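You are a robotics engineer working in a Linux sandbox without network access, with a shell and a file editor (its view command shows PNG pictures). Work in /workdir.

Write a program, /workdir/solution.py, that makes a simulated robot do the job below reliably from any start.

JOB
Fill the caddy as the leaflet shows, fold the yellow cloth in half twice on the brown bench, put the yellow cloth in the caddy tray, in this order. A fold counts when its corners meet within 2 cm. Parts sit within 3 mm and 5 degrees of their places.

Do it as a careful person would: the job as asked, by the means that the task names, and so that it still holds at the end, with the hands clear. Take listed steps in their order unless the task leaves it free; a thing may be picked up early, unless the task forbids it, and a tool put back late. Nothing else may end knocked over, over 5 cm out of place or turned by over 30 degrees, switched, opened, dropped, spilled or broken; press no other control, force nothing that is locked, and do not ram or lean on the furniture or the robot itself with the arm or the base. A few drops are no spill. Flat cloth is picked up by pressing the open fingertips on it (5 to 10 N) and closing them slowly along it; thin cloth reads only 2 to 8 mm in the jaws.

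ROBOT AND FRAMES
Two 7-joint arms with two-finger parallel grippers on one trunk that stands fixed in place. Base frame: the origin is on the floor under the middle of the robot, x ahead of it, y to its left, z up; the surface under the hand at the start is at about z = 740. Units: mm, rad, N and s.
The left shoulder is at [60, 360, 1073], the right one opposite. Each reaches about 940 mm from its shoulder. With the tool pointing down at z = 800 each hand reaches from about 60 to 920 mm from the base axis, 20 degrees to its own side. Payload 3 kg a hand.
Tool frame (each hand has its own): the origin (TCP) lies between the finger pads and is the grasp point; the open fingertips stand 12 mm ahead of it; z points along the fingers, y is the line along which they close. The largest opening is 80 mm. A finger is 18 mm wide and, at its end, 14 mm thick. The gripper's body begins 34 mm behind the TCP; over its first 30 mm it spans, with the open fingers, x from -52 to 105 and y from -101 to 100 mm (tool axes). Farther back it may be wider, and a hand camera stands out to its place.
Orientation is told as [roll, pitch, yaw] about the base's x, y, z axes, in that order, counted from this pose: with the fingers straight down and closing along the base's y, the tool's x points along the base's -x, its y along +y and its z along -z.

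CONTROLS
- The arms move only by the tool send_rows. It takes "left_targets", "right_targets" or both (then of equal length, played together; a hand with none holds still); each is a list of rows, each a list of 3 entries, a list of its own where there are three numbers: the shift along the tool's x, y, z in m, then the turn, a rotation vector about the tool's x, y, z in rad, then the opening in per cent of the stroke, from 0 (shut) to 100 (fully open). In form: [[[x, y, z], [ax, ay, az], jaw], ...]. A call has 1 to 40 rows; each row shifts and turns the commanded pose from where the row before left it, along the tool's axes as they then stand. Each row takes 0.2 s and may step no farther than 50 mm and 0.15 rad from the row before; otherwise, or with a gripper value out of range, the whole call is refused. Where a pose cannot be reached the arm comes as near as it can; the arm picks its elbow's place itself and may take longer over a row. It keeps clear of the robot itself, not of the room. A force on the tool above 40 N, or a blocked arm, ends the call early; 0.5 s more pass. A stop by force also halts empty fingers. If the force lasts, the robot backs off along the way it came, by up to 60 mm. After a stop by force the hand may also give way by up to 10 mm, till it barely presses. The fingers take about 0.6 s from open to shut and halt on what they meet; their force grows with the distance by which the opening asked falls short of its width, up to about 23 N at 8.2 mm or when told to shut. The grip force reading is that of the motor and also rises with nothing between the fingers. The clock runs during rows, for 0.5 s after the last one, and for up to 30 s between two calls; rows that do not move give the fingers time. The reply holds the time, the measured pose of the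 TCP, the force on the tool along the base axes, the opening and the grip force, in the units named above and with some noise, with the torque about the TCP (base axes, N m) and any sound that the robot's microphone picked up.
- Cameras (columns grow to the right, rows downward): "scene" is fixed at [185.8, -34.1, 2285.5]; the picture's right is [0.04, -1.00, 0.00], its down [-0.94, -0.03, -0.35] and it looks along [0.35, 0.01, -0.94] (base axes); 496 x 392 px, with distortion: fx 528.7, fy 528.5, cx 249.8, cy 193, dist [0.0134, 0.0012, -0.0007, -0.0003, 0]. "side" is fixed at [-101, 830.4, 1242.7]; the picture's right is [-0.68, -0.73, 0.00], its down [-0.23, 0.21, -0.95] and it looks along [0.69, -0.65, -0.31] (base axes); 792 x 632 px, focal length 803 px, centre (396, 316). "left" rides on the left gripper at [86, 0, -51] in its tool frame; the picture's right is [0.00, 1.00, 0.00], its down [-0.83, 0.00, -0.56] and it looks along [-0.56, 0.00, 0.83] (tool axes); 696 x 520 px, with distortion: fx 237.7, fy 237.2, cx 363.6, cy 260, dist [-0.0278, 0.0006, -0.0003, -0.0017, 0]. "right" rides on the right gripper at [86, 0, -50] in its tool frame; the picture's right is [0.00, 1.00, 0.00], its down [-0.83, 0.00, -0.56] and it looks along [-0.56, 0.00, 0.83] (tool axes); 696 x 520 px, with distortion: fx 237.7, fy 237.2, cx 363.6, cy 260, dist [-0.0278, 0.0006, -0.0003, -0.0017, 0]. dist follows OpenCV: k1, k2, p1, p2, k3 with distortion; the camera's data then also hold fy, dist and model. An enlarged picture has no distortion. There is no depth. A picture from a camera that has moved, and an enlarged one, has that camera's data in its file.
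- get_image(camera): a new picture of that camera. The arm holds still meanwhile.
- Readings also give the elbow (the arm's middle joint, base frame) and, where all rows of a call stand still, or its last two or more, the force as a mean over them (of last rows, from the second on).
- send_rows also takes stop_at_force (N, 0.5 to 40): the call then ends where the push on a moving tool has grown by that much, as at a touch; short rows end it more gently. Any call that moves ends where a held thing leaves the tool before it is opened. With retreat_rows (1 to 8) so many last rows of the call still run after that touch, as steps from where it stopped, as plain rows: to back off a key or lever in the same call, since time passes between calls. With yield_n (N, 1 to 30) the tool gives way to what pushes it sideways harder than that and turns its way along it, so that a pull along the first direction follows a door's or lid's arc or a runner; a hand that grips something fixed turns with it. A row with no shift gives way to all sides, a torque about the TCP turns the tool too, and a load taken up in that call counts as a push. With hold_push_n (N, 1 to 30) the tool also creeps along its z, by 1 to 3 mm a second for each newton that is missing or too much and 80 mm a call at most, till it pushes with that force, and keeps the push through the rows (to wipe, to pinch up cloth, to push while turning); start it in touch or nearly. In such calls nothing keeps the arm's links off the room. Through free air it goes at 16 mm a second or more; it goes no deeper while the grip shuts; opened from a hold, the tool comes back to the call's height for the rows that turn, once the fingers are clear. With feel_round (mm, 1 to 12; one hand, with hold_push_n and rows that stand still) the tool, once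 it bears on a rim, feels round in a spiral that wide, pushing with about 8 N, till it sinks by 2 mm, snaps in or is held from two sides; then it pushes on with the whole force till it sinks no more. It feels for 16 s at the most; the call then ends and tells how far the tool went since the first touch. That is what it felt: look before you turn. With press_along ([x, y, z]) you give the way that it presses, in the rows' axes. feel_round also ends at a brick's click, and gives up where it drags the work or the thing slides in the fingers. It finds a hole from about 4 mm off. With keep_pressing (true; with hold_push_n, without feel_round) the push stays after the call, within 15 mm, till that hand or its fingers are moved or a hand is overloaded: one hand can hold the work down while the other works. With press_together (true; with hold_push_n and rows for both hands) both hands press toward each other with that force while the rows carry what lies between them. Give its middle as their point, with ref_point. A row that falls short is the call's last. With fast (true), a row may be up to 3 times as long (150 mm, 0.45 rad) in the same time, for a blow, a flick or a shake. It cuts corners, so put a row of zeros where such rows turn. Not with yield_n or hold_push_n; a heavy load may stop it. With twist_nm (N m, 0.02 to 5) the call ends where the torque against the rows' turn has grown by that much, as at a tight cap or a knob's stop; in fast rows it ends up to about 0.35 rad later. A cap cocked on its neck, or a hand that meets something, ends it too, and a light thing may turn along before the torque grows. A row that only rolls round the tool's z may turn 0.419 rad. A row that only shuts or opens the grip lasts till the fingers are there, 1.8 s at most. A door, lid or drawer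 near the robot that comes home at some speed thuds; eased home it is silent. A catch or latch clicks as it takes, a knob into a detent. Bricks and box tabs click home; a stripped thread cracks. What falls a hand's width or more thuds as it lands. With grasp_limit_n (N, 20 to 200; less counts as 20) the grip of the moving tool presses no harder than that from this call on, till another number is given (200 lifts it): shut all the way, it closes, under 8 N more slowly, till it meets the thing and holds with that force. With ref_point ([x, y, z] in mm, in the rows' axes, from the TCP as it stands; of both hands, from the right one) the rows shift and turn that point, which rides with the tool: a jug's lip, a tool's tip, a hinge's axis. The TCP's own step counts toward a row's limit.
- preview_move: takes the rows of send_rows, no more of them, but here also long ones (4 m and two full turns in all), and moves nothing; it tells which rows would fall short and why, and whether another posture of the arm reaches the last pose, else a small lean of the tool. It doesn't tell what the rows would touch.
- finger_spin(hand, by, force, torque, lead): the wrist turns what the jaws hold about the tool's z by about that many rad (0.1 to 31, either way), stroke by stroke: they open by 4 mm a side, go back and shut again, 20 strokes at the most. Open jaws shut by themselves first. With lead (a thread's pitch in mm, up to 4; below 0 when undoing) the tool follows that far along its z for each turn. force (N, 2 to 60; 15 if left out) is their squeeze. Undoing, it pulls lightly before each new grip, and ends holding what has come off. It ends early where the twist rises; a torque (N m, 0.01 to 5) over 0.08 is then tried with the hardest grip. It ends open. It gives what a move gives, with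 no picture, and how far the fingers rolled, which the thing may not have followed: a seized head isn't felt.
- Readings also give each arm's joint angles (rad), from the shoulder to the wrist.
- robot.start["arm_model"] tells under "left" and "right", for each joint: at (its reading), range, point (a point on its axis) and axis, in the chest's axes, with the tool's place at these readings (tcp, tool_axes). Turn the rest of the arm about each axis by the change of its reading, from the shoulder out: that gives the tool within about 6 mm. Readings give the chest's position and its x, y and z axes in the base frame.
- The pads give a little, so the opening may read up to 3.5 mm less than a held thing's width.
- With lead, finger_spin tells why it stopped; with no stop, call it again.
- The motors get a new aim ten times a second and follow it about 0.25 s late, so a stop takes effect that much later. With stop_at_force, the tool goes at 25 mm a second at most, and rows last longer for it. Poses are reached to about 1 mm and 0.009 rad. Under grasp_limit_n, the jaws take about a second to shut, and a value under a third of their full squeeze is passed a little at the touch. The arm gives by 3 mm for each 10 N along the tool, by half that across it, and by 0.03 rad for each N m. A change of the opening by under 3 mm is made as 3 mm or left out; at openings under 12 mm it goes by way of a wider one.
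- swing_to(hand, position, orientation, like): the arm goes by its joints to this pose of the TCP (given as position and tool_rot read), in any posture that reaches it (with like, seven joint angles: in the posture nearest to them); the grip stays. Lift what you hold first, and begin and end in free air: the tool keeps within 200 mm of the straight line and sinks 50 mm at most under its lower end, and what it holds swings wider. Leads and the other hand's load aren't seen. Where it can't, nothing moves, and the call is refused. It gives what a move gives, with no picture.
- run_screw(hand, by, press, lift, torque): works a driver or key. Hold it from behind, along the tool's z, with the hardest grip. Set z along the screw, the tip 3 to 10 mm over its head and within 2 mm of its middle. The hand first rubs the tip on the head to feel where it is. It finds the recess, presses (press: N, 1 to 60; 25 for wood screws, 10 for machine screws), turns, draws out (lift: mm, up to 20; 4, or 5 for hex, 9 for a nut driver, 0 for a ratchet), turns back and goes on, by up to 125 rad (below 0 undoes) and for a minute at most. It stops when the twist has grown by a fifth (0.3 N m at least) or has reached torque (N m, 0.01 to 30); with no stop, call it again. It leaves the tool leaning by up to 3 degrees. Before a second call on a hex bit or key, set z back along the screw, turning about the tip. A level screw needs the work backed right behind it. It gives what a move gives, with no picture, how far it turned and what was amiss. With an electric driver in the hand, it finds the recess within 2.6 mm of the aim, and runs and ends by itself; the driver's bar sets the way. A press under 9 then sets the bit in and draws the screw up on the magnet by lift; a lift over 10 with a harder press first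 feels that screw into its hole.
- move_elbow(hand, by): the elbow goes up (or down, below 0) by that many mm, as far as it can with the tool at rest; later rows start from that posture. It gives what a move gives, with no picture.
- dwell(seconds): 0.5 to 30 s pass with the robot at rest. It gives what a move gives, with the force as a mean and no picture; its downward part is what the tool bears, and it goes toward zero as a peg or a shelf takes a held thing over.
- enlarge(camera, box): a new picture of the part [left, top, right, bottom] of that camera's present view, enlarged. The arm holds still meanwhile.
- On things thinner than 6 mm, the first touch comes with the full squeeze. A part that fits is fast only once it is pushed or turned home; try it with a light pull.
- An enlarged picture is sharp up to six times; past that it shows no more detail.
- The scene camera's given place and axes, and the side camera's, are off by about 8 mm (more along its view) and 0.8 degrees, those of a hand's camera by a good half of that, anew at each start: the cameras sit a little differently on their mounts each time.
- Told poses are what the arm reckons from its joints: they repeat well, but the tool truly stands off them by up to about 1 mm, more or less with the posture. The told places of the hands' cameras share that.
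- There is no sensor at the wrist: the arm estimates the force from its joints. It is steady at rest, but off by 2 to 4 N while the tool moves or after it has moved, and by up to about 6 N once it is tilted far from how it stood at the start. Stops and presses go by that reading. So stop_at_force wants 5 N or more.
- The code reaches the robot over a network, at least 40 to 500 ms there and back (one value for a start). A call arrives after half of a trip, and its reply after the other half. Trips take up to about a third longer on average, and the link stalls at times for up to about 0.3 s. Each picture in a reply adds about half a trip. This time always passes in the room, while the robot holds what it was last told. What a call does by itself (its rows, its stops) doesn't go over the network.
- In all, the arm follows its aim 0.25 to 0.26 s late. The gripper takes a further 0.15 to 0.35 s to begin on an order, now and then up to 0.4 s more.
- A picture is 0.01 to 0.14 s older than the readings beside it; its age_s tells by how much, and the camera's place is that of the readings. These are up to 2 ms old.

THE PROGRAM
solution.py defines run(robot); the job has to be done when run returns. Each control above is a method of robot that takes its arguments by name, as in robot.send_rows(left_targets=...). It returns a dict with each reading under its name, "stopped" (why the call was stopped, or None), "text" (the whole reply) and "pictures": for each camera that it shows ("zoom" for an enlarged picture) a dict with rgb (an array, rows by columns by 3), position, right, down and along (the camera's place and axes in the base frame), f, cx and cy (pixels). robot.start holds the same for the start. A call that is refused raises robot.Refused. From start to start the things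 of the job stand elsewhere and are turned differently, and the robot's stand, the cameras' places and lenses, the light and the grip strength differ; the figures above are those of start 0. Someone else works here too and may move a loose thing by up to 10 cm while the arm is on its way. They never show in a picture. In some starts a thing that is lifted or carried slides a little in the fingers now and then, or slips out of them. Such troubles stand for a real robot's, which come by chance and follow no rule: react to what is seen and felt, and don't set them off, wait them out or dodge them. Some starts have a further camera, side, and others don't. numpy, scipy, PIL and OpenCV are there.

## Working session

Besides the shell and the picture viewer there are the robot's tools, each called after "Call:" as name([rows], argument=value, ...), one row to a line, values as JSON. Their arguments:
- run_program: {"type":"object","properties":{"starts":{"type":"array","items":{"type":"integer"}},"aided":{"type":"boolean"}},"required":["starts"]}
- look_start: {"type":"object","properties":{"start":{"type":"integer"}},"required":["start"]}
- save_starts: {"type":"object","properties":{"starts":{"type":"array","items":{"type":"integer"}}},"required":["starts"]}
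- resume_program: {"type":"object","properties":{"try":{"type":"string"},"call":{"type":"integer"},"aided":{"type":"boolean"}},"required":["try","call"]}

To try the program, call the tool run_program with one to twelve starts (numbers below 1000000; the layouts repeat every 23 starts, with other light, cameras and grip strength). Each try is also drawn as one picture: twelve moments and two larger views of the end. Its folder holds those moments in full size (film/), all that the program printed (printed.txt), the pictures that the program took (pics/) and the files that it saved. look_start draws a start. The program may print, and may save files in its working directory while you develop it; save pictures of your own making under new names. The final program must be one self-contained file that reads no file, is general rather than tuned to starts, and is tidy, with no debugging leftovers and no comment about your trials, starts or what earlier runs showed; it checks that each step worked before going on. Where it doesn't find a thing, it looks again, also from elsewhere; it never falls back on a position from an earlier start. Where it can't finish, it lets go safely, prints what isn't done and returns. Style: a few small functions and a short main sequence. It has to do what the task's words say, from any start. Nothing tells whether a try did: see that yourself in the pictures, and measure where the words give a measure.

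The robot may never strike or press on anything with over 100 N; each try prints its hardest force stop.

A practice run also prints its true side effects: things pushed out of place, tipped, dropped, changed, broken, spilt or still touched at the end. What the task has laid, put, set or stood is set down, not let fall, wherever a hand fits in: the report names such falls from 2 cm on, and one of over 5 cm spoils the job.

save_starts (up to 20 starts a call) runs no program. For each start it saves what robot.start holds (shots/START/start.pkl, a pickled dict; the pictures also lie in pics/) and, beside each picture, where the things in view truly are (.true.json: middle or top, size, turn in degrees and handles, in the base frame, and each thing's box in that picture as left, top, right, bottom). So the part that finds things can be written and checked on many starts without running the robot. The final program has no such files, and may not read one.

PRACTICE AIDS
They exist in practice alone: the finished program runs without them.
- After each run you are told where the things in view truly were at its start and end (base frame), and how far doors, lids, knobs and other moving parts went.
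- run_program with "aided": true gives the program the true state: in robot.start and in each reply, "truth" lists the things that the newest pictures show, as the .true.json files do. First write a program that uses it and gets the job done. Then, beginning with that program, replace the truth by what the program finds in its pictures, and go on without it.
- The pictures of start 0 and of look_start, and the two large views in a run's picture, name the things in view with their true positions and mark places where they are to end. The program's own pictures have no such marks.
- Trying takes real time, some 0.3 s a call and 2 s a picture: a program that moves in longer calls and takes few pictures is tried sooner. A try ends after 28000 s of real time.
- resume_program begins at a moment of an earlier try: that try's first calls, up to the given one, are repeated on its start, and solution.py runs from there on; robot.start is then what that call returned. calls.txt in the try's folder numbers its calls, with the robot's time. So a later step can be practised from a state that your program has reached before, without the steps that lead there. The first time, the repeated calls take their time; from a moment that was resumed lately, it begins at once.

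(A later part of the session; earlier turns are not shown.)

```bash
cd /workdir; cat dev/items.py
```

```text
# ---------------------------------------------------------------- the parts and the caddy

# Mean and spread of each colour, as View.tint gives it.
COLOURS = {
    "amber": ((0.26, -0.35, -0.80), (0.13, 0.19, 0.33)), "cream": ((-0.09, 0.04, 0.15), (0.05, 0.06, 0.28)),
    "black": ((-0.13, 0.16, -0.90), (0.08, 0.09, 0.50)), "bristle": ((-0.07, -0.03, 0.20), (0.04, 0.06, 0.25)),
    "metal": ((-0.16, 0.16, 0.05), (0.06, 0.08, 0.32)), "red": ((0.75, -0.05, -0.65), (0.25, 0.12, 0.35)),
    "orange": ((0.33, -0.52, -0.30), (0.14, 0.24, 0.38)), "green": ((-0.38, 0.03, -0.45), (0.13, 0.09, 0.45)),
    "blue": ((-0.47, 0.60, -0.35), (0.17, 0.20, 0.45)), "white": ((-0.16, 0.15, 0.38), (0.06, 0.07, 0.22)),
}
BLOCK = BENCH + 27.5
SEAT = BENCH + 8


def likeness(view, colour):
    """A map of how much each pixel looks like the colour."""
    if colour not in view.maps:
        mean, spread = COLOURS[colour]
        view.maps[colour] = (np.exp(-(((view.tint - mean) / spread) ** 2).sum(2) / 3) * view.open).astype(np.float32)
    return view.maps[colour]


def round_the_axis(z, r, ways):
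    """Points (or directions) with the given heights and radii, each in all the level ways."""
    return (z[:, None, None] * UP + r[:, None, None] * ways).reshape(-1, 3)


def across_rings(points, eye):
    """The outward way across the pictures of circles round the z axis."""
    way = unit(np.cross(np.cross(UP, points), points - eye))
    return way * np.sign((way[:, :2] * points[:, :2]).sum(1))[:, None]


class Part:
    """A solid of revolution. outline lists (height, radius, colour of the piece that ends there) from the foot up."""

    brighter = False

    def __init__(self, name, hole, hold, outline):
        self.name, self.hole, self.bore, self.hold = name, vec(*hole[:2], 0), hole[2], hold
        self.corners = vec((0, 0), *[o[:2] for o in outline])
        colours = np.array([o[2] for o in outline])
        steps = np.diff(self.corners, axis=0)
        self.faces = unit(steps[:, ::-1] * [-1, 1])
        self.banded = colours[1:] != colours[:-1]
        counts = np.ceil(norm(steps) / 8).astype(int) * (norm(steps) > 2)
        piece = np.repeat(np.arange(len(steps)), counts)
        share = np.concatenate([(np.arange(n) + 0.5) / max(n, 1) for n in counts])
        self.z, self.r = (self.corners[piece] + share[:, None] * steps[piece]).T
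        self.nz, self.nr = self.faces[piece].T
        self.points, self.normals = round_the_axis(self.z, self.r, circle(14)), round_the_axis(self.nz, self.nr, circle(14))
        self.areas = np.repeat(self.r * norm(steps)[piece] / counts[piece], 14)
        self.colours = np.repeat(colours[piece], 14)
        self.height, self.radius = self.corners.max(0)
        self.width = 2 * self.r[np.abs(self.z - hold) < 11].max()
        self.opening = min(80, self.width + 24)

    def hold_at(self, tilt):
        """The height to grip at, so that the top stays clear of the gripper's body."""
        return max(self.hold, (self.corners[:, 0] - (31 - self.corners[:, 1] * abs(np.sin(tilt))) / np.cos(tilt)).max())

    def scores(self, view, foot, shifts, axes=LEVEL):
        """How well the picture's colours agree with the part at each shift from foot."""
        points, normals = foot + self.points @ axes.T, self.normals @ axes.T
        facing = (normals * unit(view.eye - points)).sum(1)
        weight = self.areas * facing * (facing > 0.3) * (points[:, 2] > BLOCK * (foot[2] == SEAT))
        total, shares = np.zeros(len(shifts)), 1e-9
        for colour in set(self.colours[weight > 0]):
            alike, mine = likeness(view, colour), self.colours == colour
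            inside, rim = mine & (weight > 0), mine & (np.abs(facing) < 0.25) & (self.areas > 12)
            share = np.sqrt(weight[inside].sum())
            total += sample(alike, view.pixels(shifts[:, None] + points[inside])) @ weight[inside] / share
            if rim.any():
                total -= share * sample(alike, view.pixels(shifts[:, None] + points[rim] + 4 * normals[rim])).mean(1)
            shares += share
        return total / shares

    def contour(self, eye):
        """Points on the flanks, rims and colour borders that show from eye, and the ways across them (own axes)."""
        cos = (self.r - self.nz * (eye[2] - self.z) / (self.nr + 1e-9)) / (norm(eye[:2]) + 1e-9)
        on = np.abs(cos) < 0.9
        angle = np.arctan2(eye[1], eye[0]) + np.arccos(cos[on])[:, None] * [-1, 1]
        ways = np.stack([np.cos(angle), np.sin(angle), 0 * angle], -1)
        rims = round_the_axis(*self.corners[1:-1].T, circle(32))
        below, above = ((round_the_axis(*f.T, circle(32)) * unit(eye - rims)).sum(1) for f in (self.faces[:-1], self.faces[1:]))
        bend = self.faces[1:, 0] * self.faces[:-1, 1] - self.faces[1:, 1] * self.faces[:-1, 0]
        rims = rims[(below * above < 0) & np.repeat(bend > 0.4, 32) | (np.minimum(below, above) > 0.3) & np.repeat(self.banded, 32)]
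        return (np.vstack([round_the_axis(self.z[on], self.r[on], ways), rims]),
                np.vstack([round_the_axis(self.nz[on], self.nr[on], ways), across_rings(rims, eye)]))

    def box(self, foot, axes=LEVEL, margin=8):
        return foot + np.vstack([(self.radius + margin) * circle(8) + z * UP for z in (-margin, self.height + margin)]) @ axes.T


class Hole:
    """The rim of a part's hole; it is looked for and measured like a part."""

    brighter = True

    def __init__(self, radius):
        self.radius = radius

    def scores(self, view, centre, shifts):
        inner, outer = (view.pixels(centre + shifts[:, None] + (self.radius + d) * circle(20)) for d in (-2.2, 2.2))
        step = (sample(view.tint[..., 2], outer) - sample(view.tint[..., 2], inner)) * view.shows(outer) * view.shows(inner)
        return np.clip(step / 0.3, -1, 1).mean(1) - 0.3

    def contour(self, eye):
        return self.radius * circle(48), across_rings(self.radius * circle(48), eye)


# In the leaflet's order: the hole's place from the caddy's middle with its radius, the lowest height to grip at, the outline.
PARTS = [
    Part("oil bottle", (-77.5, 40, 20.5), 94, [
        (0.3, 19.3, "amber"), (23.5, 20.3, "amber"), (59.9, 20.1, "cream"), (65.2, 19.4, "amber"), (83.5, 10, "amber"),
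        (83.6, 11.7, "black"), (99.2, 11.4, "black"), (100, 0, "black")]),
    Part("wax brush", (-75.5, -40, 10.5), 93, [
        (0.4, 9.5, "red"), (30.9, 9.5, "red"), (58.5, 7.6, "red"), (74.3, 9.9, "red"), (74.4, 10.3, "metal"), (91.7, 10.1, "metal"),
        (107.9, 11.4, "bristle"), (117.6, 8.8, "bristle"), (121.3, 0, "bristle")]),
    Part("touch-up pen", (-75.5, -103, 8.45), 88, [
        (0.8, 7.75, "orange"), (29.4, 8.35, "orange"), (69.7, 8.1, "cream"), (78.8, 8.4, "orange"), (110.7, 8.2, "orange"),
        (111.6, 0, "orange")]),
    Part("wax tin", (-135.5, 85, 27.45), 28, [
        (0, 25.95, "metal"), (3.6, 26.9, "metal"), (31.4, 27.05, "green"), (42.1, 27.2, "metal"), (43, 23.7, "metal"), (43, 0, "green")]),
    Part("filler stick", (-138.5, -5, 14.5), 55, [
        (0.7, 13.4, "blue"), (21.5, 14.2, "blue"), (45.8, 14.15, "cream"), (77.1, 13.9, "blue"), (77.3, 0, "blue")]),
    Part("graphite puffer", (-138.5, -85, 12.5), 56, [
        (0.4, 11.5, "black"), (23.15, 12.3, "black"), (54.6, 12.2, "metal"), (61.75, 11.2, "black"), (67.4, 7.1, "black"),
        (75.8, 6.85, "white"), (78.5, 3.4, "white"), (95.6, 2, "white"), (96, 0, "white")]),
]
HOLE = {part: Hole(part.bore) for part in PARTS}
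SEEN = 0.25


def fit(residuals, start):
    return least_squares(residuals, start, loss="soft_l1", f_scale=0.2).x


def search(thing, view, place, span, step=2.0):
    """The best place for a standing part or a hole within span of place, and its score."""
    shifts = square(span, step)
    scores = thing.scores(view, place, shifts)
    return place + shifts[scores.argmax()], scores.max()


def sight(thing, view, place, reach, axes=LEVEL):
    """The thing's own edge points that the view shows, and the planes in which it shows them."""
    points, across = thing.contour((view.eye - place) @ axes)
    found, planes = view.edges(place + points @ axes.T, across @ axes.T, reach, thing.brighter)
    return points[found], planes


def refine(thing, view, place):
    """Fits a standing part or a hole to the edges near its place."""
    for reach in (2.5, 1.2, 0.7):
        points, planes = sight(thing, view, place, reach)
        place = place + at(fit(lambda d: np.r_[view.miss(place + at(d, 0) + points, planes), 0.1 * d], np.zeros(2)), 0)
    return place


def locate(part, views, foot):
    """Fits a standing part to its edges in several views of one camera; the height found takes up that camera's error."""
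    for reach in (2.5, 1.2, 0.7):
        seen = [(view, *sight(part, view, foot, reach)) for view in views]
        foot = foot + fit(lambda d: np.concatenate([view.miss(foot + d + points, planes) for view, points, planes in seen]
                                                   + [0.1 * d, [0.3 * (foot[2] + d[2] - BENCH)]]), np.zeros(3))
    return foot


def sharpness(part, view, foot, axes, shifts):
    """How much of the part's contour lies on edges of the picture, at each shift from foot."""
    points, across = (a @ axes.T for a in part.contour((view.eye - foot) @ axes))
    one, another = (view.pixels(foot + shifts[:, None] + points + d * across) for d in (-0.7, 0.7))
    step = norm(np.sqrt(sample(view.soft, one)) - np.sqrt(sample(view.soft, another)))
    return (np.minimum(step / 1.5, 1) * view.shows(one) * view.shows(another)).mean(1)


def fit_pose(part, view, foot, axes, spread):
    """Fits a part's foot and axes to its edges. spread: how far they may shift (mm) and turn (rad) along their axes."""
    def pose(x):
        turned = axes @ turn(at(x[3:] * spread[3:], 0))
        return foot + axes @ (x[:3] * spread[:3]) + part.hold * (axes - turned)[:, 2], turned

    def residuals(x):
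        place, turned = pose(x)
        return np.r_[view.miss(place + points @ turned.T, planes), 0.25 * x]

    x = np.zeros(5)
    for reach in (3, 2, 1.2, 0.7):
        points, planes = sight(part, view, pose(x)[0], reach, pose(x)[1])
        x = fit(residuals, x)
    return pose(x)


def fit_caddy(views, free, middle, axes):
    """Fits the caddy's middle and axes to the rims of its free holes."""
    def residuals(x):
        turned = turn(x[3] / 100 * UP) @ axes
        misses = [view.miss(middle + x[:3] + turned @ p.hole + points, planes) for view, p, points, planes in rims]
        return np.concatenate(misses + [x * [0.05, 0.05, 0.5, 0.5]])

    x = np.zeros(4)
    for reach in (2.5, 1.2, 0.6):
        rims = [(view, p, *sight(HOLE[p], view, middle + x[:3] + turn(x[3] / 100 * UP) @ axes @ p.hole, reach)) for view in views for p in free]
        x = fit(residuals, x)
    return middle + x[:3], turn(x[3] / 100 * UP) @ axes


def scan_for(part, views):
    """Searches the whole bench for a standing part; returns its foot and the score."""
    best = None, -1.0
    for view in views:
        for tile in grid(np.arange(580, 1000, 100), np.arange(-800, 900, 100)) + BENCH * UP:
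            if norm((tile - view.eye)[:2]) < 560 and view.shows(view.pixels(tile + square(50, 50))).any():
                best = max(best, search(part, view, tile, 50, 5 if part.radius < 15 else 8.3), key=lambda b: b[1])
    return best


def scan_for_caddy(views, free):
    """Searches for the pattern of the free holes; returns the caddy's middle, its axes and the score."""
    xs, ys = np.arange(400, 1100, 2.0), np.arange(-1000, 500, 2.0)
    best = None, None, -1.0
    for view in views:
        px = view.pixels(grid(xs, ys).reshape(len(xs), -1, 3) + BLOCK * UP)
        light, shown = sample(view.tint[..., 2], px), view.shows(px)
        rims = {}
        for part in free:
            rims[part] = 0
            for c in circle(16)[:, :2]:
                inner, outer = (np.rint(-c * (part.bore + d) / 2).astype(int) for d in (-3.5, 3.5))
                step = (np.roll(light, outer, (0, 1)) - np.roll(light, inner, (0, 1))) * np.roll(shown, outer, (0, 1))
                rims[part] = rims[part] + np.clip(step / 0.3, -1, 1) * np.roll(shown, inner, (0, 1)) / 16
        for yaw in np.radians(np.arange(-40, 41, 2)):
            axes = turn(yaw * UP)
            total = sum(np.roll(rims[p], np.rint(-axes @ p.hole / 2).astype(int)[:2], (0, 1)) for p in free) / len(free)
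            i, j = np.unravel_index(total.argmax(), total.shape)
            best = max(best, (vec(xs[i], ys[j], BLOCK), axes, total[i, j] - 0.3 - 0.02 * abs(yaw)), key=lambda b: b[2])
    return best


def calibrate(views, places):
    """Solves for both hand cameras' mounts and for the places of the things that their views show."""
    sightings = []
    for view in views:
        for thing, place in places.items():
            if norm(place - view.eye) < 480:
                found, score = search(thing, view, place, 22)
                if score > SEEN:
                    sightings.append((view, thing, *sight(thing, view, refine(thing, view, found), 0.7)))
    things, spread = list(places), vec(4, 4, 4, 0.007, 0.007, 0.007)

    def unpack(x):
        return ({h: x[6 * k:6 * k + 6] * spread for k, h in enumerate(HANDS)},
                {t: places[t] + at(x[12 + 2 * k:], 0) for k, t in enumerate(things)})

    def residuals(x):
        mounts, where = unpack(x)
        for view in views:
            view.remount(mounts[view.hand])
        misses = [view.miss(where[thing] + points, planes) for view, thing, points, planes in sightings]
        return np.concatenate(misses + [x[:12], x[12:] / 20])

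    mounts, where = unpack(fit(residuals, np.zeros(12 + 2 * len(things))))
    for view in views:
        view.remount(mounts[view.hand])
    return mounts, where
```

```bash
cd /workdir; cat dev/fill.py
```

```text
# ---------------------------------------------------------------- what is where

class Scene:
    """The last seen places: the parts' feet, the caddy, and points on the cloth and the leaflet."""

    def __init__(self):
        self.feet, self.seated = {}, []
        self.caddy, self.caddy_axes, self.front = None, LEVEL, None
        self.heap = self.leaflet = np.zeros((0, 3))

    @property
    def cloth(self):
        return np.median(self.heap, axis=0) if len(self.heap) else self.caddy + [0, 400, 0]

    def lane(self, x, span=290):
        """Where the middle of two hands this far apart is x beyond the bench's front edge, to the left of the caddy."""
        return vec(self.front + x, max(0, self.caddy[1] + 245 + span / 2), BENCH)

    def hole(self, part):
        return self.caddy + self.caddy_axes @ part.hole

    def caddy_points(self):
        top = grid(np.linspace(-170, 170, 18), np.linspace(-125, 125, 14))
        return self.caddy + (top + 17 * UP * (top[:, :1] > -55)) @ self.caddy_axes.T

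    def obstacles(self, without=None):
        """Balls (x, y, z, radius) that fill the standing parts and the clutter."""
        balls = [np.column_stack([foot + p.z[:, None] * UP, p.r]) for p, foot in self.feet.items() if p is not without]
        return np.vstack(balls + [as_balls(self.heap, -6), as_balls(self.leaflet, -6)])

    def fixtures(self):
        """Balls that fill all but the cloth."""
        parts = [np.column_stack([foot + p.z[:, None] * UP, p.r]) for p, foot in self.feet.items()]
        return np.vstack(parts + [as_balls(self.caddy_points(), 0), as_balls(self.leaflet, 0)])


def as_balls(points, radius):
    return np.column_stack([points, np.full(len(points), radius)])


def yellow(view):
    red, blue = view.tint[..., 0], view.tint[..., 1]
    return ((blue + 0.5 * red < -0.14) & (-0.22 < red) & (red < 0.03 - 0.12 * blue)).astype(np.float32)


def find_clutter(views):
    """Points on the heaped cloth and on the leaning leaflet."""
    ground = grid(np.arange(530, 1100, 12), np.arange(-900, 900, 12)) + BENCH * UP
    heap, leaflet = [np.zeros((0, 3))], [np.zeros((0, 3))]
    for view in views:
        cloth = cv2.erode(yellow(view), np.ones((3, 3)))
        near = ground[norm((ground - view.eye)[:, :2]) < 420]
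        heap += [near[sample(cloth, view.pixels(near + 25 * UP)) > 0.5] + h * UP for h in (20, 50)]
        white = cv2.erode((likeness(view, "white") > 0.3).astype(np.float32), np.ones((5, 5)))
        sheet = ground[(sample(white, view.pixels(ground)) > 0.5) & (ground[:, 0] > 880) & (np.abs(ground[:, 1] - view.eye[1]) < 350)]
        if len(sheet) > 20:
            leaflet.append(sheet + 1.5 * (sheet[:, :1] - np.percentile(sheet[:, 0], 3)) * UP)
    return np.vstack(heap), np.vstack(leaflet)


def viewpoint(hand, target, yaw, height, back=0.0):
    """A reachable pose from which the hand's camera has the target in the open part of its picture."""
    return *within_reach(hand, at(target, height) - back * turn(yaw * UP)[:, 0], aim(yaw)), 80


def parked(hand):
    return vec(470, 540 * SIDE[hand], 1060), aim(), 80


def look_with_both(bot, poses):
    bot.both({h: [poses[h], poses[h]] for h in HANDS})
    return [bot.look(h) for h in HANDS]


def survey(bot, scene):
    """Finds the parts that are still loose, the caddy, and the clutter; looks from more places if need be."""
    loose = [p for p in PARTS if p not in scene.seated]
    views, found, caddy = [], {p: (None, -1.0) for p in loose}, (None, None, -1.0)
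    for x, left, right, z in ((670, 380, -400, 1100), (600, 130, -200, 1130), (680, 560, -560, 1020), (720, 230, -170, 1000)):
        new = look_with_both(bot, {"left": (vec(x, left, z), aim(), 80), "right": (vec(x, right, z), aim(), 80)})
        views += new
        found = {p: max(found[p], scan_for(p, new), key=lambda f: f[1]) for p in loose}
        if loose:
            caddy = max(caddy, scan_for_caddy(new, loose), key=lambda c: c[2])
        if len(views) > 2 and caddy[2] > SEEN and all(score > SEEN + 0.1 for _, score in found.values()):
            break
    log("survey", len(views), {p.name: (f[0].round(), round(f[1], 2)) for p, f in found.items()}, caddy[0], caddy[2])
    if caddy[2] < SEEN:
        raise Trouble("the caddy was not found")
    scene.caddy, scene.caddy_axes = caddy[:2]
    scene.feet = {p: at(scene.hole(p), SEAT) for p in scene.seated}
    scene.feet.update({p: foot for p, (foot, score) in found.items() if score > SEEN})
    scene.heap, scene.leaflet = find_clutter(views)
    return views


def align_caddy(scene, holes):
    """Fits the caddy's pose to measured holes {part: centre}."""
    seen, model = vec(*holes.values()), vec(*[p.hole for p in holes])
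    if len(holes) > 1:
        a, b = model - model.mean(0), seen - seen.mean(0)
        scene.caddy_axes = turn(np.arctan2(np.cross(a, b)[:, 2].sum(), (a * b).sum()) * UP)
    scene.caddy = seen.mean(0) - scene.caddy_axes @ model.mean(0)


def calibrate_cameras(bot, scene, views):
    """Views the parts and the holes from several sides and corrects the hand cameras' told places."""
    targets = {"left": np.median(list(scene.feet.values()), axis=0), "right": np.mean([scene.hole(p) for p in PARTS], 0)}
    for turned, height, back in ((1.0, 0, 30), (0.0, -30, 0), (-1.1, 0, 30)):
        views = views + look_with_both(bot, {
            h: viewpoint(h, targets[h], turned * SIDE[h], height + (975 if h == "left" else 930), back - 40 * (h == "right")) for h in HANDS})
    bot.mount, where = calibrate(views, {**scene.feet, **{HOLE[p]: scene.hole(p) for p in PARTS}})
    scene.feet = {p: where[p] for p in scene.feet}
    align_caddy(scene, {p: where[HOLE[p]] for p in PARTS})
    log("mount", bot.mount, scene.caddy, scene.caddy_axes[1, 0], {p.name: f.round(1) for p, f in scene.feet.items()})


# ---------------------------------------------------------------- choosing grips

# Boxes round the gripper's body, its camera and the wrist, in tool axes with y mirrored.
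HULL = vec(((-52, 0, -110), (40, 103, -34)), ((40, 0, -110), (105, 26, -38)), ((100, 0, -115), (130, 26, -66)), ((-56, 0, -270), (56, 56, -100)))
TILTS = np.radians([0, 8, 15, 22, 28, 33, 37, 41, -12, -24, -34, -42])


def clearance(position, axes, boxes, balls):
    q = (balls[:, :3] - position) @ axes
    q[:, 1] = np.abs(q[:, 1])
    return (norm(np.maximum(np.maximum(boxes[:, :1] - q, q - boxes[:, 1:]), 0)) - balls[:, 3]).min(initial=100)


def best_yaw(hand, scene, part, foot, tilt, opening):
    """The yaw with the most room for holding the part at this foot and tilt, and its merit (about mm of room)."""
    position = at(foot, max(foot[2] + part.hold_at(tilt), (BLOCK + 16) * (foot[2] == SEAT)))
    balls, caddy = scene.obstacles(part), as_balls(scene.caddy_points(), 0)
    balls, caddy = (b[norm(b[:, :3] - position) < 260] for b in (balls, caddy))
    y = opening / 2
    fingers = vec(((-10, 0, -14), (10, y + 15, 12)), ((-12, 0, -34), (12, y + 40, -10)))
    best = 0.0, -100.0
    for off in np.radians(np.arange(-90, 191, 10)):
        yaw = bearing(hand, position) - SIDE[hand] * off
        axes = aim(yaw, tilt)
        reach = spare_reach(hand, position, axes)
        if reach < 0 or abs(yaw + 0.9 * SIDE[hand]) > 3.0:
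            continue
        camera = position + axes @ vec(105, 0, -38)
        room = min(clearance(position, axes, np.vstack([HULL, fingers]), balls), clearance(position, axes, HULL, caddy),
                   camera[2] - BENCH + 4 if camera[0] > 480 else 100, 30)
        merit = min(room, 9 + 0.25 * room) - 2.5 * abs(off) - 0.3 * max(0, 20 - reach) - 8 * abs(tilt) * abs(np.sin(off))
        best = max(best, (yaw, merit), key=lambda b: b[1])
    return best


def plan_carry(hand, scene, part, goal):
    """(merit, hand, tilt, yaw at the part, yaw at the goal) for carrying the part upright to the goal."""
    plans = [(-100.0, hand, 0, 0, 0)]
    for tilt in TILTS:
        there, merit = best_yaw(hand, scene, part, goal, tilt, part.width + 12)
        if merit > plans[0][0]:
            here, merit_here = best_yaw(hand, scene, part, scene.feet[part], tilt, part.opening)
            cost = 7 * abs(tilt - 0.15) + 0.8 * (part.hold_at(tilt) - part.hold)
            plans.append((min(merit, merit_here) + 0.1 * max(merit, merit_here) - cost, hand, tilt, here, there))
    return max(plans, key=lambda p: p[0])


def relay_spots(scene, part):
    """Free places on the bench that both hands reach, the best first."""
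    spots = grid(np.arange(575, 760, 20), np.arange(-240, 260, 20)) + BENCH * UP
    things = np.vstack([scene.obstacles(part)[:, :3], scene.caddy_points()])
    room = norm((spots[:, None] - things)[..., :2]).min(1) - part.radius
    far = np.maximum(*[norm((spots - shoulder(h))[:, :2]) for h in HANDS])
    merit = np.minimum(room, 90) - 0.6 * np.maximum(far - 740, 0) - 0.02 * far - 1000 * (room < 25)
    return spots[np.argsort(-merit)[:13:4]]


def plan_step(scene, part):
    """The next carry for a part: into its hole, or to where the other hand can take it on."""
    seat = at(scene.hole(part), SEAT)
    direct = max((plan_carry(h, scene, part, seat) for h in HANDS), key=lambda p: p[0])
    if direct[0] > 5:
        return direct, seat
    relay = max(((plan_carry(h, scene, part, spot), spot) for spot in relay_spots(scene, part) for h in HANDS), key=lambda p: p[0][0])
    plan, goal = (direct, seat) if direct[0] > 0 and (direct[0] > relay[0][0] - 3 or norm(relay[1] - scene.feet[part]) < 90) else relay
    if plan[0] < -15:
        raise Trouble(f"the {part.name} cannot be reached")
    return plan, goal


# ---------------------------------------------------------------- filling the caddy

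def other(hand):
    return HANDS[hand == "left"]


def go(bot, hand, *path, **options):
    """Moves one hand along a path while the other one stays out of the way."""
    paths = {hand: path}
    if norm(bot.pos(other(hand)) - parked(other(hand))[0]) > 20:
        paths[other(hand)] = [parked(other(hand))]
    stopped = bot.both(paths, **options)
    if stopped or norm(bot.pos(hand) - path[-1][0]) > 8:
        log("SHORT", bot.pos(hand), path[-1][0], re.findall(r"\(row.*", bot.state["text"]))
        raise Trouble(f"the {hand} hand did not get there: {stopped}")


def rise(bot, hand, z=BENCH + 190):
    if bot.pos(hand)[2] < z - 5:
        bot.move(hand, (at(bot.pos(hand), z), None, None))


def refresh(scene, view):
    """Follows the loose parts that this view shows in a new place."""
    for part, foot in list(scene.feet.items()):
        if part not in scene.seated and view.shows(view.pixels(part.box(foot, margin=0))).mean() > 0.6:
            found, score = search(part, view, foot, 9, 3)
            if score < SEEN:
                found, score = search(part, view, foot, 120, 5)
                if score > SEEN + 0.1:
                    log("MOVED", part.name, foot, found, score)
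                    scene.feet[part] = search(part, view, found, 6)[0]


def spot(scene, part, view):
    """Measures a standing part from above; it is forgotten unless it stands about where it did."""
    planned = scene.feet[part]
    refresh(scene, view)
    found, score = search(part, view, planned, 14)
    log("spot", part.name, found, round(score, 2))
    if scene.feet[part] is not planned:
        raise Trouble(f"the {part.name} has been moved")
    if score < SEEN:
        del scene.feet[part]
        raise Trouble(f"the {part.name} is gone")
    scene.feet[part] = refine(part, view, found)
    return scene.feet[part]


def pick(bot, scene, part, hand, yaw, tilt):
    """Grips a standing part, measuring it on the way down. Returns its foot and axes in the tool's frame."""
    axes, high = aim(yaw, tilt), BENCH + 170 - 60 * min(tilt, 0)
    go(bot, hand, (at(bot.pos(hand), max(bot.pos(hand)[2], high)), None, None), *[(at(scene.feet[part], high), axes, part.opening)] * 2)
    views = [bot.look(hand)]
    foot = spot(scene, part, views[0])
    for z in (max(part.height + 18, part.hold + 36), part.hold_at(tilt)):
        go(bot, hand, (at(foot, bot.pos(hand)[2]), axes, None), (at(foot, BENCH + z + 5), axes, None), (at(foot, BENCH + z), axes, None))
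        views.append(bot.look(hand, part.box(foot)))
        foot = locate(part, views, foot)
        seen = sharpness(part, views[-1], foot, LEVEL, np.zeros((1, 3)))[0]
        log("located", foot, round(seen, 2), tr(bot, part))
        if seen < 0.55:
            raise Trouble(f"the {part.name} has been moved")
    go(bot, hand, (at(foot, BENCH + z), axes, None))
    bot.grip(hand, 0)
    log("gripped", bot.gap(hand), bot.pos(hand) - foot, bot.force(hand), tr(bot, part))
    if abs(bot.gap(hand) - part.width + 1) > 4:
        raise Trouble(f"the {part.name} was missed")
    del scene.feet[part]
    return in_tool(bot, hand, foot, turn(yaw * UP))


def in_tool(bot, hand, foot, axes):
    return bot.rot(hand).T @ (foot - bot.pos(hand)), bot.rot(hand).T @ axes


def in_base(bot, hand, held):
    return bot.pos(hand) + bot.rot(hand) @ held[0], bot.rot(hand) @ held[1]


def tool_pose(held, foot, axes):
    """The tool's pose that stands the held part upright at foot, with about the given axes."""
    axes = turn(np.cross(axes @ held[1][:, 2], UP)) @ axes
    return foot - axes @ held[0], axes, None


def carry_over(bot, scene, part, hand, held, goal, axes):
    """Carries the held part to a little above the goal, no higher than the things on the way ask for."""
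    start, yaw = in_base(bot, hand, held)[0], yaw_of(hand, axes) - yaw_of(hand, bot.rot(hand))
    balls = np.vstack([scene.obstacles(), as_balls(scene.caddy_points(), 0)])
    for z in np.arange(max(goal[2] + 4, BENCH + 44), BENCH + 165, 10):
        feet = np.linspace(at(start, z), at(goal, z), 30)
        poses = [tool_pose(held, foot, turn(t * yaw * UP) @ axes)[:2] for foot, t in zip(feet, np.linspace(-1, 0, 30))]
        below = balls[norm((balls[:, None, :2] - feet[:, :2])).min(1) < part.radius + balls[:, 3] + 20]
        if z > below[:, 2].max(initial=0) + 22 and min(clearance(*pose, HULL, balls) for pose in poses) > 25:
            break
    log("carry", z - BENCH)
    go(bot, hand, (bot.pos(hand) + max(z - start[2], 0) * UP, None, None), tool_pose(held, at(goal, z), axes), *[tool_pose(held, goal, axes)] * 2, step=25)


def look_at_held(bot, hand, part, held, also):
    """Measures how the part now sits in the fingers, in an enlarged view that includes the points also."""
    foot, axes = in_base(bot, hand, held)
    view = bot.look(hand, np.vstack([part.box(foot, axes), also]))
    slides = grid([0], [-1, 0, 1]) @ axes.T - np.arange(-12, 26, 0.6)[:, None, None] * axes[:, 2]
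    best = None, None, -1.0
    for pitch in np.radians(np.arange(-12, 12.1, 0.75)):
        turned = axes @ turn([0, pitch, 0])
        places = foot + part.hold * (axes - turned)[:, 2] + slides.reshape(-1, 3)
        scores = sharpness(part, view, foot + part.hold * (axes - turned)[:, 2], turned, slides.reshape(-1, 3)) - 0.5 * abs(pitch)
        best = max(best, (places[scores.argmax()], turned, scores.max()), key=lambda b: b[2])
    new = fit_pose(part, view, *best[:2], vec(0.3, 1, 2, 0.006, 0.006))
    log("slide", round(best[2], 2), axes.T @ (new[0] - foot), np.degrees(axes.T @ new[1][:, 2])[:2], new[0], tr(bot, part))
    return in_tool(bot, hand, *new), view


def find_hole(scene, part, whole, close):
    """Measures the part's hole and updates the caddy's place, from two views above the hole."""
    free, shifts = [p for p in PARTS if p not in scene.seated], square(12, 1.5)
    scores = sum(np.maximum(HOLE[p].scores(whole, scene.hole(p), shifts), 0) for p in free)
    if scores.max() < 0.1 * len(free) + 0.05:
        scene.caddy = None
        raise Trouble("the caddy is no longer at its place")
    middle, scene.caddy_axes = fit_caddy([whole, close], free, scene.caddy + shifts[scores.argmax()], scene.caddy_axes)
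    scene.caddy = at(middle, BLOCK)
    return refine(HOLE[part], close, middle + scene.caddy_axes @ part.hole)


def lower(bot, hand, held, level, depth, axes):
    """Lowers the held part to the point level, and gently on by depth till it touches; returns how far below level it got."""
    for above in (16, 9, 4):
        bot.move(hand, tool_pose(held, level + above * UP, axes), step=14)
        log("near", (turn(-yaw_of(hand, axes) * UP) @ (in_base(bot, hand, held)[0] - level - above * UP)), [tr(bot, p) for p in DEV_PART])
    position, axes, _ = tool_pose(held, level - (depth + 2) * UP, axes)
    lowest = level[2] + 2 - 12 * axes[2, 2] + 9 * abs(axes[2, 0])
    bot.move(hand, (at(position, max(position[2], lowest)), axes, None), step=1.6, stop_at_force=5)
    return level[2] - in_base(bot, hand, held)[0][2]


def insert(bot, scene, part, hand, held, axes):
    """Lowers the held part into its hole; if it meets the rim, lifts it, looks and tries a little to one side."""
    for nudge in ((0, 0), (0, 0), (-1.2, 0), (1.2, 0), (0, 1), (0, -1)):
        held, close = look_at_held(bot, hand, part, held, scene.hole(part) + (part.bore + 8) * circle(8))
        hole = find_hole(scene, part, bot.look(hand), close)
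        depth = lower(bot, hand, held, hole + turn(yaw_of(hand, axes) * UP) @ at(nudge, 0), BLOCK - SEAT, axes)
        log("INSERT", part.name, nudge, round(depth, 1), hole, bot.force(hand), tr(bot, part))
        if depth > 8:
            return True
        go(bot, hand, *[tool_pose(held, hole + HOVER * UP, axes)] * 2, step=25)
    return False


def stand(bot, part, hand, held, foot, axes):
    """Stands the held part on the bench."""
    held, _ = look_at_held(bot, hand, part, held, bot.pos(hand))
    depth = lower(bot, hand, held, foot + 4 * UP, 8, axes)
    log("stand", round(depth, 1), tr(bot, part))


HOVER = 42.0
DEV_PART = []


def carry(bot, scene, part, plan, goal):
    """Takes a part to the goal: its hole, or a place on the bench. A part that will not go in is stood on the bench again."""
    _, hand, tilt, here, there = plan
    DEV_PART[:] = [part]
    log("PLAN", part.name, np.round(plan[0], 1), hand, np.degrees(plan[2:]).round(), goal)
    held, axes = pick(bot, scene, part, hand, here, tilt), aim(there, tilt)
    if goal[2] == SEAT:
        carry_over(bot, scene, part, hand, held, at(goal, BLOCK + HOVER), axes)
        if insert(bot, scene, part, hand, held, axes):
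            scene.seated.append(part)
            goal = at(scene.hole(part), SEAT)
        else:
            goal = relay_spots(scene, part)[0]
            axes = aim(best_yaw(hand, scene, part, goal, tilt, part.opening)[0], tilt)
    if goal[2] == BENCH:
        carry_over(bot, scene, part, hand, held, goal + HOVER * UP, axes)
        stand(bot, part, hand, held, goal, axes)
    bot.grip(hand, part.width + 12)
    scene.feet[part] = goal
    rise(bot, hand)
    log("left", tr(bot, part))


def let_go(bot):
    """Sets down whatever the hands still hold, opens them and lifts them clear."""
    for hand in HANDS:
        if bot.jaw[hand] == 0 and bot.gap(hand) > 8:
            bot.move(hand, (at(bot.pos(hand), BENCH + 16), None, None), step=4, stop_at_force=5)
        bot.grip(hand, min(80, bot.gap(hand) + 20))
        rise(bot, hand)


def fill_caddy(bot, scene):
    calibrate_cameras(bot, scene, survey(bot, scene))
    for part in PARTS:
        for _ in range(8):
            try:
                if part not in scene.feet or scene.caddy is None:
                    survey(bot, scene)
                if part in scene.feet:
                    carry(bot, scene, part, *plan_step(scene, part))
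            except Trouble as trouble:
                log("TROUBLE", trouble, bot.gap("left"), bot.gap("right"), tr(bot, part))
                let_go(bot)
                log("TROUBLE", tr(bot, part))
                continue
            if part in scene.seated or part not in scene.feet:
                break
```

```bash
cd /workdir; cat dev/cloth.py | head -330
```

```text
# ---------------------------------------------------------------- seeing the cloth

SIZE = 314.0
TRAY = vec(60, 0, -19.5)
CHANCE = np.random.default_rng(0)


def ahead(heading):
    return turn(heading * UP)[:, 0]


def heading_of(left, right):
    """The direction that is forward for two hands at these points."""
    return np.arctan2(right[0] - left[0], left[1] - right[1])


class Outline:
    """The cloth's outline on a level, from one view: its rim in steps of 2 mm, and how deep points lie inside it."""

    def __init__(self, view, near, level=BENCH, reach=400):
        self.eye, self.level, self.origin = view.eye, level, at(near, level + 2) - vec(reach, reach, 0)
        ground = self.origin + grid(np.arange(2 * reach), np.arange(2 * reach))
        mask = (sample(yellow(view), view.pixels(ground)) > 0.5).astype(np.uint8).reshape(2 * reach, -1)
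        contours = cv2.findContours(cv2.morphologyEx(mask, cv2.MORPH_OPEN, np.ones((2, 2))), cv2.RETR_EXTERNAL, cv2.CHAIN_APPROX_NONE)[0]
        contour = max(contours, key=cv2.contourArea, default=np.zeros((1, 1, 2), np.int32))
        self.area = cv2.contourArea(contour)
        if self.area < 5000:
            raise Trouble("the cloth was not seen")
        mask = cv2.drawContours(0 * mask, [contour], 0, 1, -1)
        self.inside = cv2.distanceTransform(mask, cv2.DIST_L2, 5)
        self.points = ground[mask.ravel() > 0][::37]
        self.middle = self.points.mean(0)
        rim = gaussian_filter1d(contour[:, 0, ::-1].astype(float), 1.5, axis=0, mode="wrap")
        run = np.r_[0, np.cumsum(norm(np.diff(rim, axis=0)))]
        steps = np.arange(0, run[-1], 2)
        self.rim = self.origin + np.column_stack([np.interp(steps, run, rim[:, 0]), np.interp(steps, run, rim[:, 1]), 0 * steps])
        self.whole = view.shows(view.pixels(self.rim + 6 * unit(self.rim - self.middle))).all()

    def depth(self, points):
        return sample(self.inside, (points - self.origin)[..., 1::-1])

    def still_in(self, view):
        """Whether another view shows the cloth where it was, at one of the heights that it may have."""
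        points = self.points[self.depth(self.points) > 6]
        pixels = view.pixels(points + np.linspace(0, 0.15, 4)[:, None, None] * (self.eye - points))
        found = sample(yellow(view), pixels).max(0)[view.shows(pixels).all(0)]
        log("still", found.mean(), len(found))
        return found.sum() >= 0.92 * len(found)

    def angles(self, chord):
        """The inner angle (degrees) at each point of the rim, between chords of this length."""
        a, b = (unit(np.roll(self.rim, k * chord // 2, 0) - self.rim) for k in (-1, 1))
        return np.degrees(np.arccos(np.clip((a * b).sum(1), -1, 1))) + 180 * (self.depth(self.rim + 5 * unit(a + b)) < 1)

    def tips(self):
        """The places where the rim turns sharply outward, each with its likeness to a free corner."""
        near, far = self.angles(20), self.angles(44)
        sharp = np.flatnonzero((near < 148) & (near == minimum_filter1d(near, 25, mode="wrap")))
        return [(self.rim[i], np.exp(-((near[i] - 94) / 22) ** 2 - ((far[i] - 92) / 22) ** 2)) for i in sharp]

    def corners(self):
        """Near left, near right, far right and far left corner."""
        return vec(*[self.rim[(self.rim @ ahead(k * np.pi / 4)).argmax()] for k in (3, -3, -1, 1)])

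    def oblong(self, widths, lengths):
        """Whether it is four-sided, with its sides across and along the base's x within these ranges."""
        c = self.corners()
        sides = norm(c - np.roll(c, -1, 0))
        fill = self.area / (norm(np.cross(c[0] - c[2], c[1] - c[3])) / 2)
        log("oblong", sides, round(fill, 3))
        return all(a < side < b for side, (a, b) in zip(sides, [widths, lengths] * 2)) and 0.95 < fill < 1.11

    def lies_open(self, drooping):
        """Whether it is spread out, with a whole straight edge and its two corners toward the robot."""
        left, right = self.corners()[:2]
        inward = ahead(heading_of(left, right))
        if drooping:
            return abs(norm(left - right) - SIZE + 5) < 15 and self.area > 0.68 * SIZE ** 2 and inward[0] > 0.9
        free = [max((like for tip, like in self.tips() if norm(tip - corner) < 8), default=0) for corner in (left, right)]
        straight = self.depth(np.linspace(left, right, 12)[1:-1] + 12 * inward).min() > 1 and ((self.rim - left) @ inward).min() > -14
        log("open", round(norm(left - right)), np.round(free, 2), straight, round(self.area / SIZE ** 2, 2))
        return straight and min(free) > 0.35 and abs(norm(left - right) - SIZE) < 9 and self.area > 0.72 * SIZE ** 2 and inward[0] > 0.9

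    def spots_near(self, hand, point, heading, front):
        """(cost, place, closing direction) for the spots near the point at which both open fingertips stand on the cloth."""
        spots = point + square(75, 1.5)
        for closing in heading + np.radians([0, -22, 22, -45, 45, -68, 68, -90, 90]):
            outward = SIDE[hand] * ahead(closing + np.pi / 2)
            pads = spots[:, None] + (PINCH / 2 + 7) * vec(-1, 0, 1)[:, None] * ahead(closing)
            fits = (self.depth(pads) > 8).all(1) & (self.depth(pads + 8 * outward) > 7).all(1) & (pads[..., 0] > front + 6).all(1)
            cost = np.where(fits, norm(spots - point) + 16 * abs(closing - heading), np.inf)
            if fits.any() and abs(closing) < 1.9:
                yield cost.min(), at(spots[cost.argmin()], self.level), closing


def stagger(view, cloth, k):
    """How far apart the layers' corners lie at the outline's k-th corner, as the shadows under their edges show it."""
    corners = cloth.corners()
    ways = unit(corners[[k - 1, k + 1]] - corners[k])
    runs, offsets, slopes = np.arange(16, 52.0), np.arange(-20, 40, 0.25), np.arange(-0.2, 0.21, 0.025)
    across = (offsets[:, None, None] + slopes[:, None] * (runs - 8))[..., None]
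    steps = []
    for along, inward in (ways, ways[::-1]):
        pixels = view.pixels(corners[k] + runs[:, None] * along + across * inward)
        light = np.log(sample(view.soft[..., :2].sum(2), pixels) + 20)
        rise = np.median(gaussian_filter1d(light, 2, axis=0, order=1), 2).max(1)
        on_cloth = np.median(sample(yellow(view), pixels), 2).max(1) > 0.5
        edges = offsets[(rise > 0.012) & (rise == maximum_filter1d(rise, 13)) & np.roll(on_cloth, -6)]
        steps.append(np.ptp(edges) if len(edges) else 0.0)
        log("edges", edges)
    return norm(vec(*steps))


def front_in(view):
    """The x at which the view shows the bench's brown giving way to the floor's grey, and how sharply."""
    xs = view.eye[0] + np.arange(-190, 0, 0.5)
    pixels = view.pixels(grid(xs, view.eye[1] + np.arange(-200, 60, 4)).reshape(len(xs), -1, 3) + BENCH * UP)
    warmth = np.clip(sample(view.tint[..., 0] - view.tint[..., 1], pixels), -0.4, 0)
    rise = np.median(gaussian_filter1d(warmth, 3, axis=0, order=1) * view.shows(pixels), 1)
    return xs[rise.argmax()], rise.max()


def find_front(bot, scene):
    """Measures the bench's front edge, to the left of the caddy."""
    withdraw(bot, "right")
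    for x, y in ((-120, 330), (-150, 420), (-80, 380)):
        follow(bot, [{"left": raised(bot, 200)["left"]}] + [{"left": viewpoint("left", scene.caddy + [x, y, 0], -np.pi / 2, 980)}] * 2)
        scene.front, contrast = front_in(bot.look("left"))
        log("front", scene.front, contrast)
        if contrast > 0.008:
            return
    raise Trouble("the bench's front edge was not found")


def see_cloth(bot, scene, near):
    """The cloth's outline from above; the left hand looks where it is expected, then round about."""
    withdraw(bot, "right")
    for around in (None, None, 0, None, 300, None, -300, None):
        place = near if around is None else scene.lane(180) + [0, around, 0]
        follow(bot, [{"left": raised(bot, 140)["left"]}] + [{"left": viewpoint("left", place - [30, 0, 0], 0.0, 1080)}] * 2)
        try:
            cloth = Outline(bot.look("left"), place)
            near = cloth.middle
            if norm(near[:2] - place[:2]) < 150:
                cloth = Outline(bot.look("left", near + 1.15 * (cloth.rim - near)), near, reach=300)
                log("SEEN", round(cloth.area / SIZE ** 2, 2), cloth.whole, trc(bot))
                if cloth.whole:
                    return cloth
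        except Trouble:
            pass
    raise Trouble("the cloth was not found")


# ---------------------------------------------------------------- pinching and laying the cloth

PINCH = 52.0


def tool_at(tip, axes, opening=0.0):
    """The tool's pose with the lowest edge of its fingertips at the height of tip."""
    return tip - 12 * axes[:, 2] + (9 * abs(axes[2, 0]) + (opening / 2 + 14) * abs(axes[2, 1])) * UP, axes, opening


def cloth_axes(hand, closing, tilt, lean=0.0):
    """Tool axes that close in this direction, with the wrist tilted outward and leaning back."""
    return turn(-lean * ahead(closing + np.pi / 2)) @ aim(closing - SIDE[hand] * np.pi / 2, tilt)


def stances(hand, scene, spots):
    """(cost, (place, closing direction, tilt), pose) for the ways in which the hand can stand on these spots, the best first."""
    balls, found = scene.fixtures(), []
    for cost, place, closing in spots:
        for tilt in np.arange(-0.5, 0.4, 0.07):
            pose = tool_at(place, cloth_axes(hand, closing, tilt))[:2]
            spare = min(spare_reach(hand, *pose), clearance(*pose, HULL, balls), 18)
            if spare > 4:
                found.append((cost + 25 * abs(tilt - 0.15) - 1.5 * spare, (place, closing, tilt), pose))
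    return sorted(found, key=lambda f: f[0])


def arms_apart(poses):
    """Whether neither wrist comes under the other arm, and the hands have room."""
    wrists = {h: (position - 207 * axes[:, 2])[:2] for h, (position, axes) in poses.items()}
    arms = {h: np.linspace(wrists[h], shoulder(h)[:2], 30) for h in HANDS}
    return all(norm(arms[h] - wrists[other(h)]).min() > 150 for h in HANDS) and room_between(*poses.values()) > 14


def pairings(choices):
    """Grips for both hands out of each one's stances, the best first."""
    for pair in sorted(product(*choices), key=lambda pair: pair[0][0] + pair[1][0]):
        if arms_apart({h: stance[2] for h, stance in zip(HANDS, pair)}):
            yield {h: stance[1] for h, stance in zip(HANDS, pair)}


def standing(grips, height, opening):
    """The hands' poses this high over their grips {hand: (place, closing direction, tilt)}."""
    return {h: tool_at(place + height * UP, cloth_axes(h, closing, tilt), opening) for h, (place, closing, tilt) in grips.items()}


def paths(poses):
    return {h: [pose[h] for pose in poses] for h in poses[0]}


def holds_cloth(bot, hand):
    return bot.jaw[hand] == 0 and bot.gap(hand) > 0.8


def follow(bot, poses, within=12, **options):
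    """Moves through poses {hand: (position, axes, opening)}, and checks that the hands arrive and keep what they held."""
    holding = [h for h in poses[0] if holds_cloth(bot, h) and poses[-1][h][2] == 0]
    stopped = bot.both(paths(poses), **options)
    if not all(holds_cloth(bot, h) for h in holding):
        raise Trouble("the cloth slipped out")
    if max(norm(bot.pos(h) - pose[0]) for h, pose in poses[-1].items()) > within:
        log("SHORT", {h: (bot.pos(h), pose[0]) for h, pose in poses[-1].items()}, re.findall(r"\(row.*", bot.state["text"]))
        raise Trouble(f"a hand did not get there: {stopped}")


def raised(bot, height):
    return {h: (at(bot.pos(h), max(bot.pos(h)[2], BENCH + height)), None, bot.jaw[h]) for h in HANDS}


def withdraw(bot, hand):
    """Takes a hand up and away to its side, turning it only when it is clear of the other."""
    up = at(bot.pos(hand), max(bot.pos(hand)[2], BENCH + 150))
    away = up + 130 * unit(at(parked(hand)[0] - up, 0)) + 60 * UP
    if norm(up - parked(hand)[0]) > 20:
        path = [(up, None, max(bot.jaw[hand], 26)), (away, None, None), parked(hand)]
        bot.move(hand, *path)
        if norm(bot.pos(hand) - parked(hand)[0]) > 20:
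            bot.move(other(hand), (bot.pos(other(hand)) + 170 * UP, None, None))
            follow(bot, [{hand: pose} for pose in path[1:]])


def press(bot, hands, openings):
    """Runs the fingers through the openings while their tips press on the cloth; goes on from where a stop left them."""
    for _ in range(3):
        if not bot.play({h: [[[0, 0, 0], [0, 0, 0], opening / 0.8] for opening in openings] for h in hands}, hold_push_n=11):
            break
        openings = [opening for opening in openings if opening < max(map(bot.gap, hands))] or [0]


def check_unmoved(bot, hand, cloth):
    if not cloth.still_in(bot.look(hand)):
        raise Trouble("the cloth has been moved")


def pinch(bot, cloth, grips):
    """Pinches up the cloth where it was seen; if a hand comes up empty, the pleats are spread out again."""
    hands = list(grips)
    log("AT", *[f"{g[0][0]:.0f} {g[0][1]:.0f} {np.cos(g[1]):.2f} {np.sin(g[1]):.2f}" for g in grips.values()])
    check_unmoved(bot, hands[0], cloth)
    follow(bot, [standing(grips, 12, PINCH)] * 2, step=30)
    press(bot, hands, [PINCH] * 4 + list(np.linspace(PINCH, 0, 8)) + [0])
    bot.both(paths([standing(grips, z, 0) for z in (8, 20, 20)]))
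    log("pinched", gaps(bot), trc(bot))
    if not all(holds_cloth(bot, h) for h in hands):
        bot.both(paths([standing(grips, 6, 0)]))
        press(bot, hands, [0] * 3 + list(np.linspace(6, PINCH, 7)) + [PINCH] * 2)
        bot.both(paths([standing(grips, z, PINCH) for z in (20, 130)]))
        raise Trouble("the pinch did not take")


class Hold:
    """Both hands on the cloth, side by side: the ways to their grips and from there to a place over the bench's front."""

    TILT = 0.25

    def __init__(self, grips, front):
        self.grips, self.front = grips, front
        left, right = (grips[h][0] for h in HANDS)
        self.span, middle, heading = norm(left - right) - 2, (left + right) / 2, heading_of(left, right)
        near = HANDS[int(heading < 0)]
        self.approach = [standing(grips, z, PINCH) for z in (150, 130, 130)]
        self.approach[0][near] = self.approach[0][near][0] + 110 * SIDE[near] * ahead(heading + np.pi / 2), *self.approach[0][near][1:]
        self.lift = [standing({h: (self.side(h, at(middle + t * (front - middle), BENCH), (1 - t) * heading), (1 - t) * closing, tilt + t * (self.TILT - tilt))
                               for h, (_, closing, tilt) in grips.items()}, max(t * (front[2] - BENCH), 220), 0)
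                     for t in np.linspace(0, 1, 7)]
        self.way = paths(self.approach + [standing(grips, 0, PINCH)] + self.lift)

    def side(self, hand, middle, heading=0.0):
        return middle + SIDE[hand] * self.span / 2 * ahead(heading + np.pi / 2)

    def pose(self, middle, lean=0.0, opening=0.0):
        return {h: tool_at(self.side(h, middle), cloth_axes(h, 0, self.TILT, lean), opening) for h in HANDS}

    def stretch(self, bot):
        """Draws the hands apart till the cloth between them is taut."""
        self.span = 410.0
        follow(bot, [self.pose(self.front)], within=np.inf, step=2.5, stop_at_force=6)
        self.span = norm(np.subtract(*[bot.pos(h) + 12 * bot.rot(h)[:, 2] for h in HANDS])) - 7
        log("stretched", round(self.span), gaps(bot), trc(bot))


# ---------------------------------------------------------------- opening the cloth out

def tip_pairs(cloth, held, doubt):
    """Pairs of tips by which to lift the cloth, the most promising first; doubt shuffles them.

    A heap is best taken by its two ends, anything wider by the free corners of a long edge, away from where it was last held."""
    heap, pairs = cloth.area < 0.33 * SIZE ** 2, []
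    for (a, a_free), (b, b_free) in permutations(cloth.tips(), 2):
        heading, length = heading_of(a, b), norm(a - b)
        beside = (cloth.points - a) @ ahead(heading)
        outside = min((beside > 0).mean(), (beside < 0).mean())
        again = sum(min((norm(p[:2] - place[:2]) for place, _ in held.values()), default=100) < 75 for p in (a, b))
        merit = (length + 0.5 * norm(vec(a, b) - cloth.middle).sum()) / SIZE + 0.25 * (a_free + b_free) - 0.3 * again * cloth.area / SIZE ** 2
        if abs(heading) < 1.85 and length > 170 and (heap or length < SIZE + 25):
            pairs.append((merit - 0.3 * (again > 1) - 0.05 * abs(heading) - (0 if heap else 3 * outside) + CHANCE.normal(0, 0.04 * doubt), a, b))
    pairs.sort(key=lambda p: -p[0])
    log("pairs", [(round(p[0], 2), *p[1][:2].round(), *p[2][:2].round()) for p in pairs[:4]])
    return [tips for merit, *tips in pairs[:5] if merit > pairs[0][0] - 0.4]


def opening_holds(scene, cloth, pairs, held, doubt):
    """Holds near the pairs of tips. Where an edge is too short, its corner is turned in on the side that last felt thicker."""
    thick = max(held, key=lambda h: held[h][1]) if len(held) > 1 and np.ptp([gap for _, gap in held.values()]) > 0.4 else None
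    for tips in pairs:
        heading, length = heading_of(*tips), norm(tips[0] - tips[1])
        flap = np.clip(SIZE - length - 14, 0, 60) * (cloth.area > 0.6 * SIZE ** 2 and abs(heading) < 0.5)
        aims = [tip - SIDE[h] * ahead(heading + np.pi / 2) * flap * (h == thick) + CHANCE.uniform(0, 5 * min(doubt, 4)) * unit(cloth.middle - tip)
                for h, tip in zip(HANDS, tips)]
        choices = [stances(h, scene, cloth.spots_near(h, aim_at, heading, scene.front)) for h, aim_at in zip(HANDS, aims)]
        log("flap", thick, round(flap))
        for grips in islice(pairings(choices), 0, 20, 6):
            yield Hold(grips, scene.lane(70, length) + 315 * UP)
```

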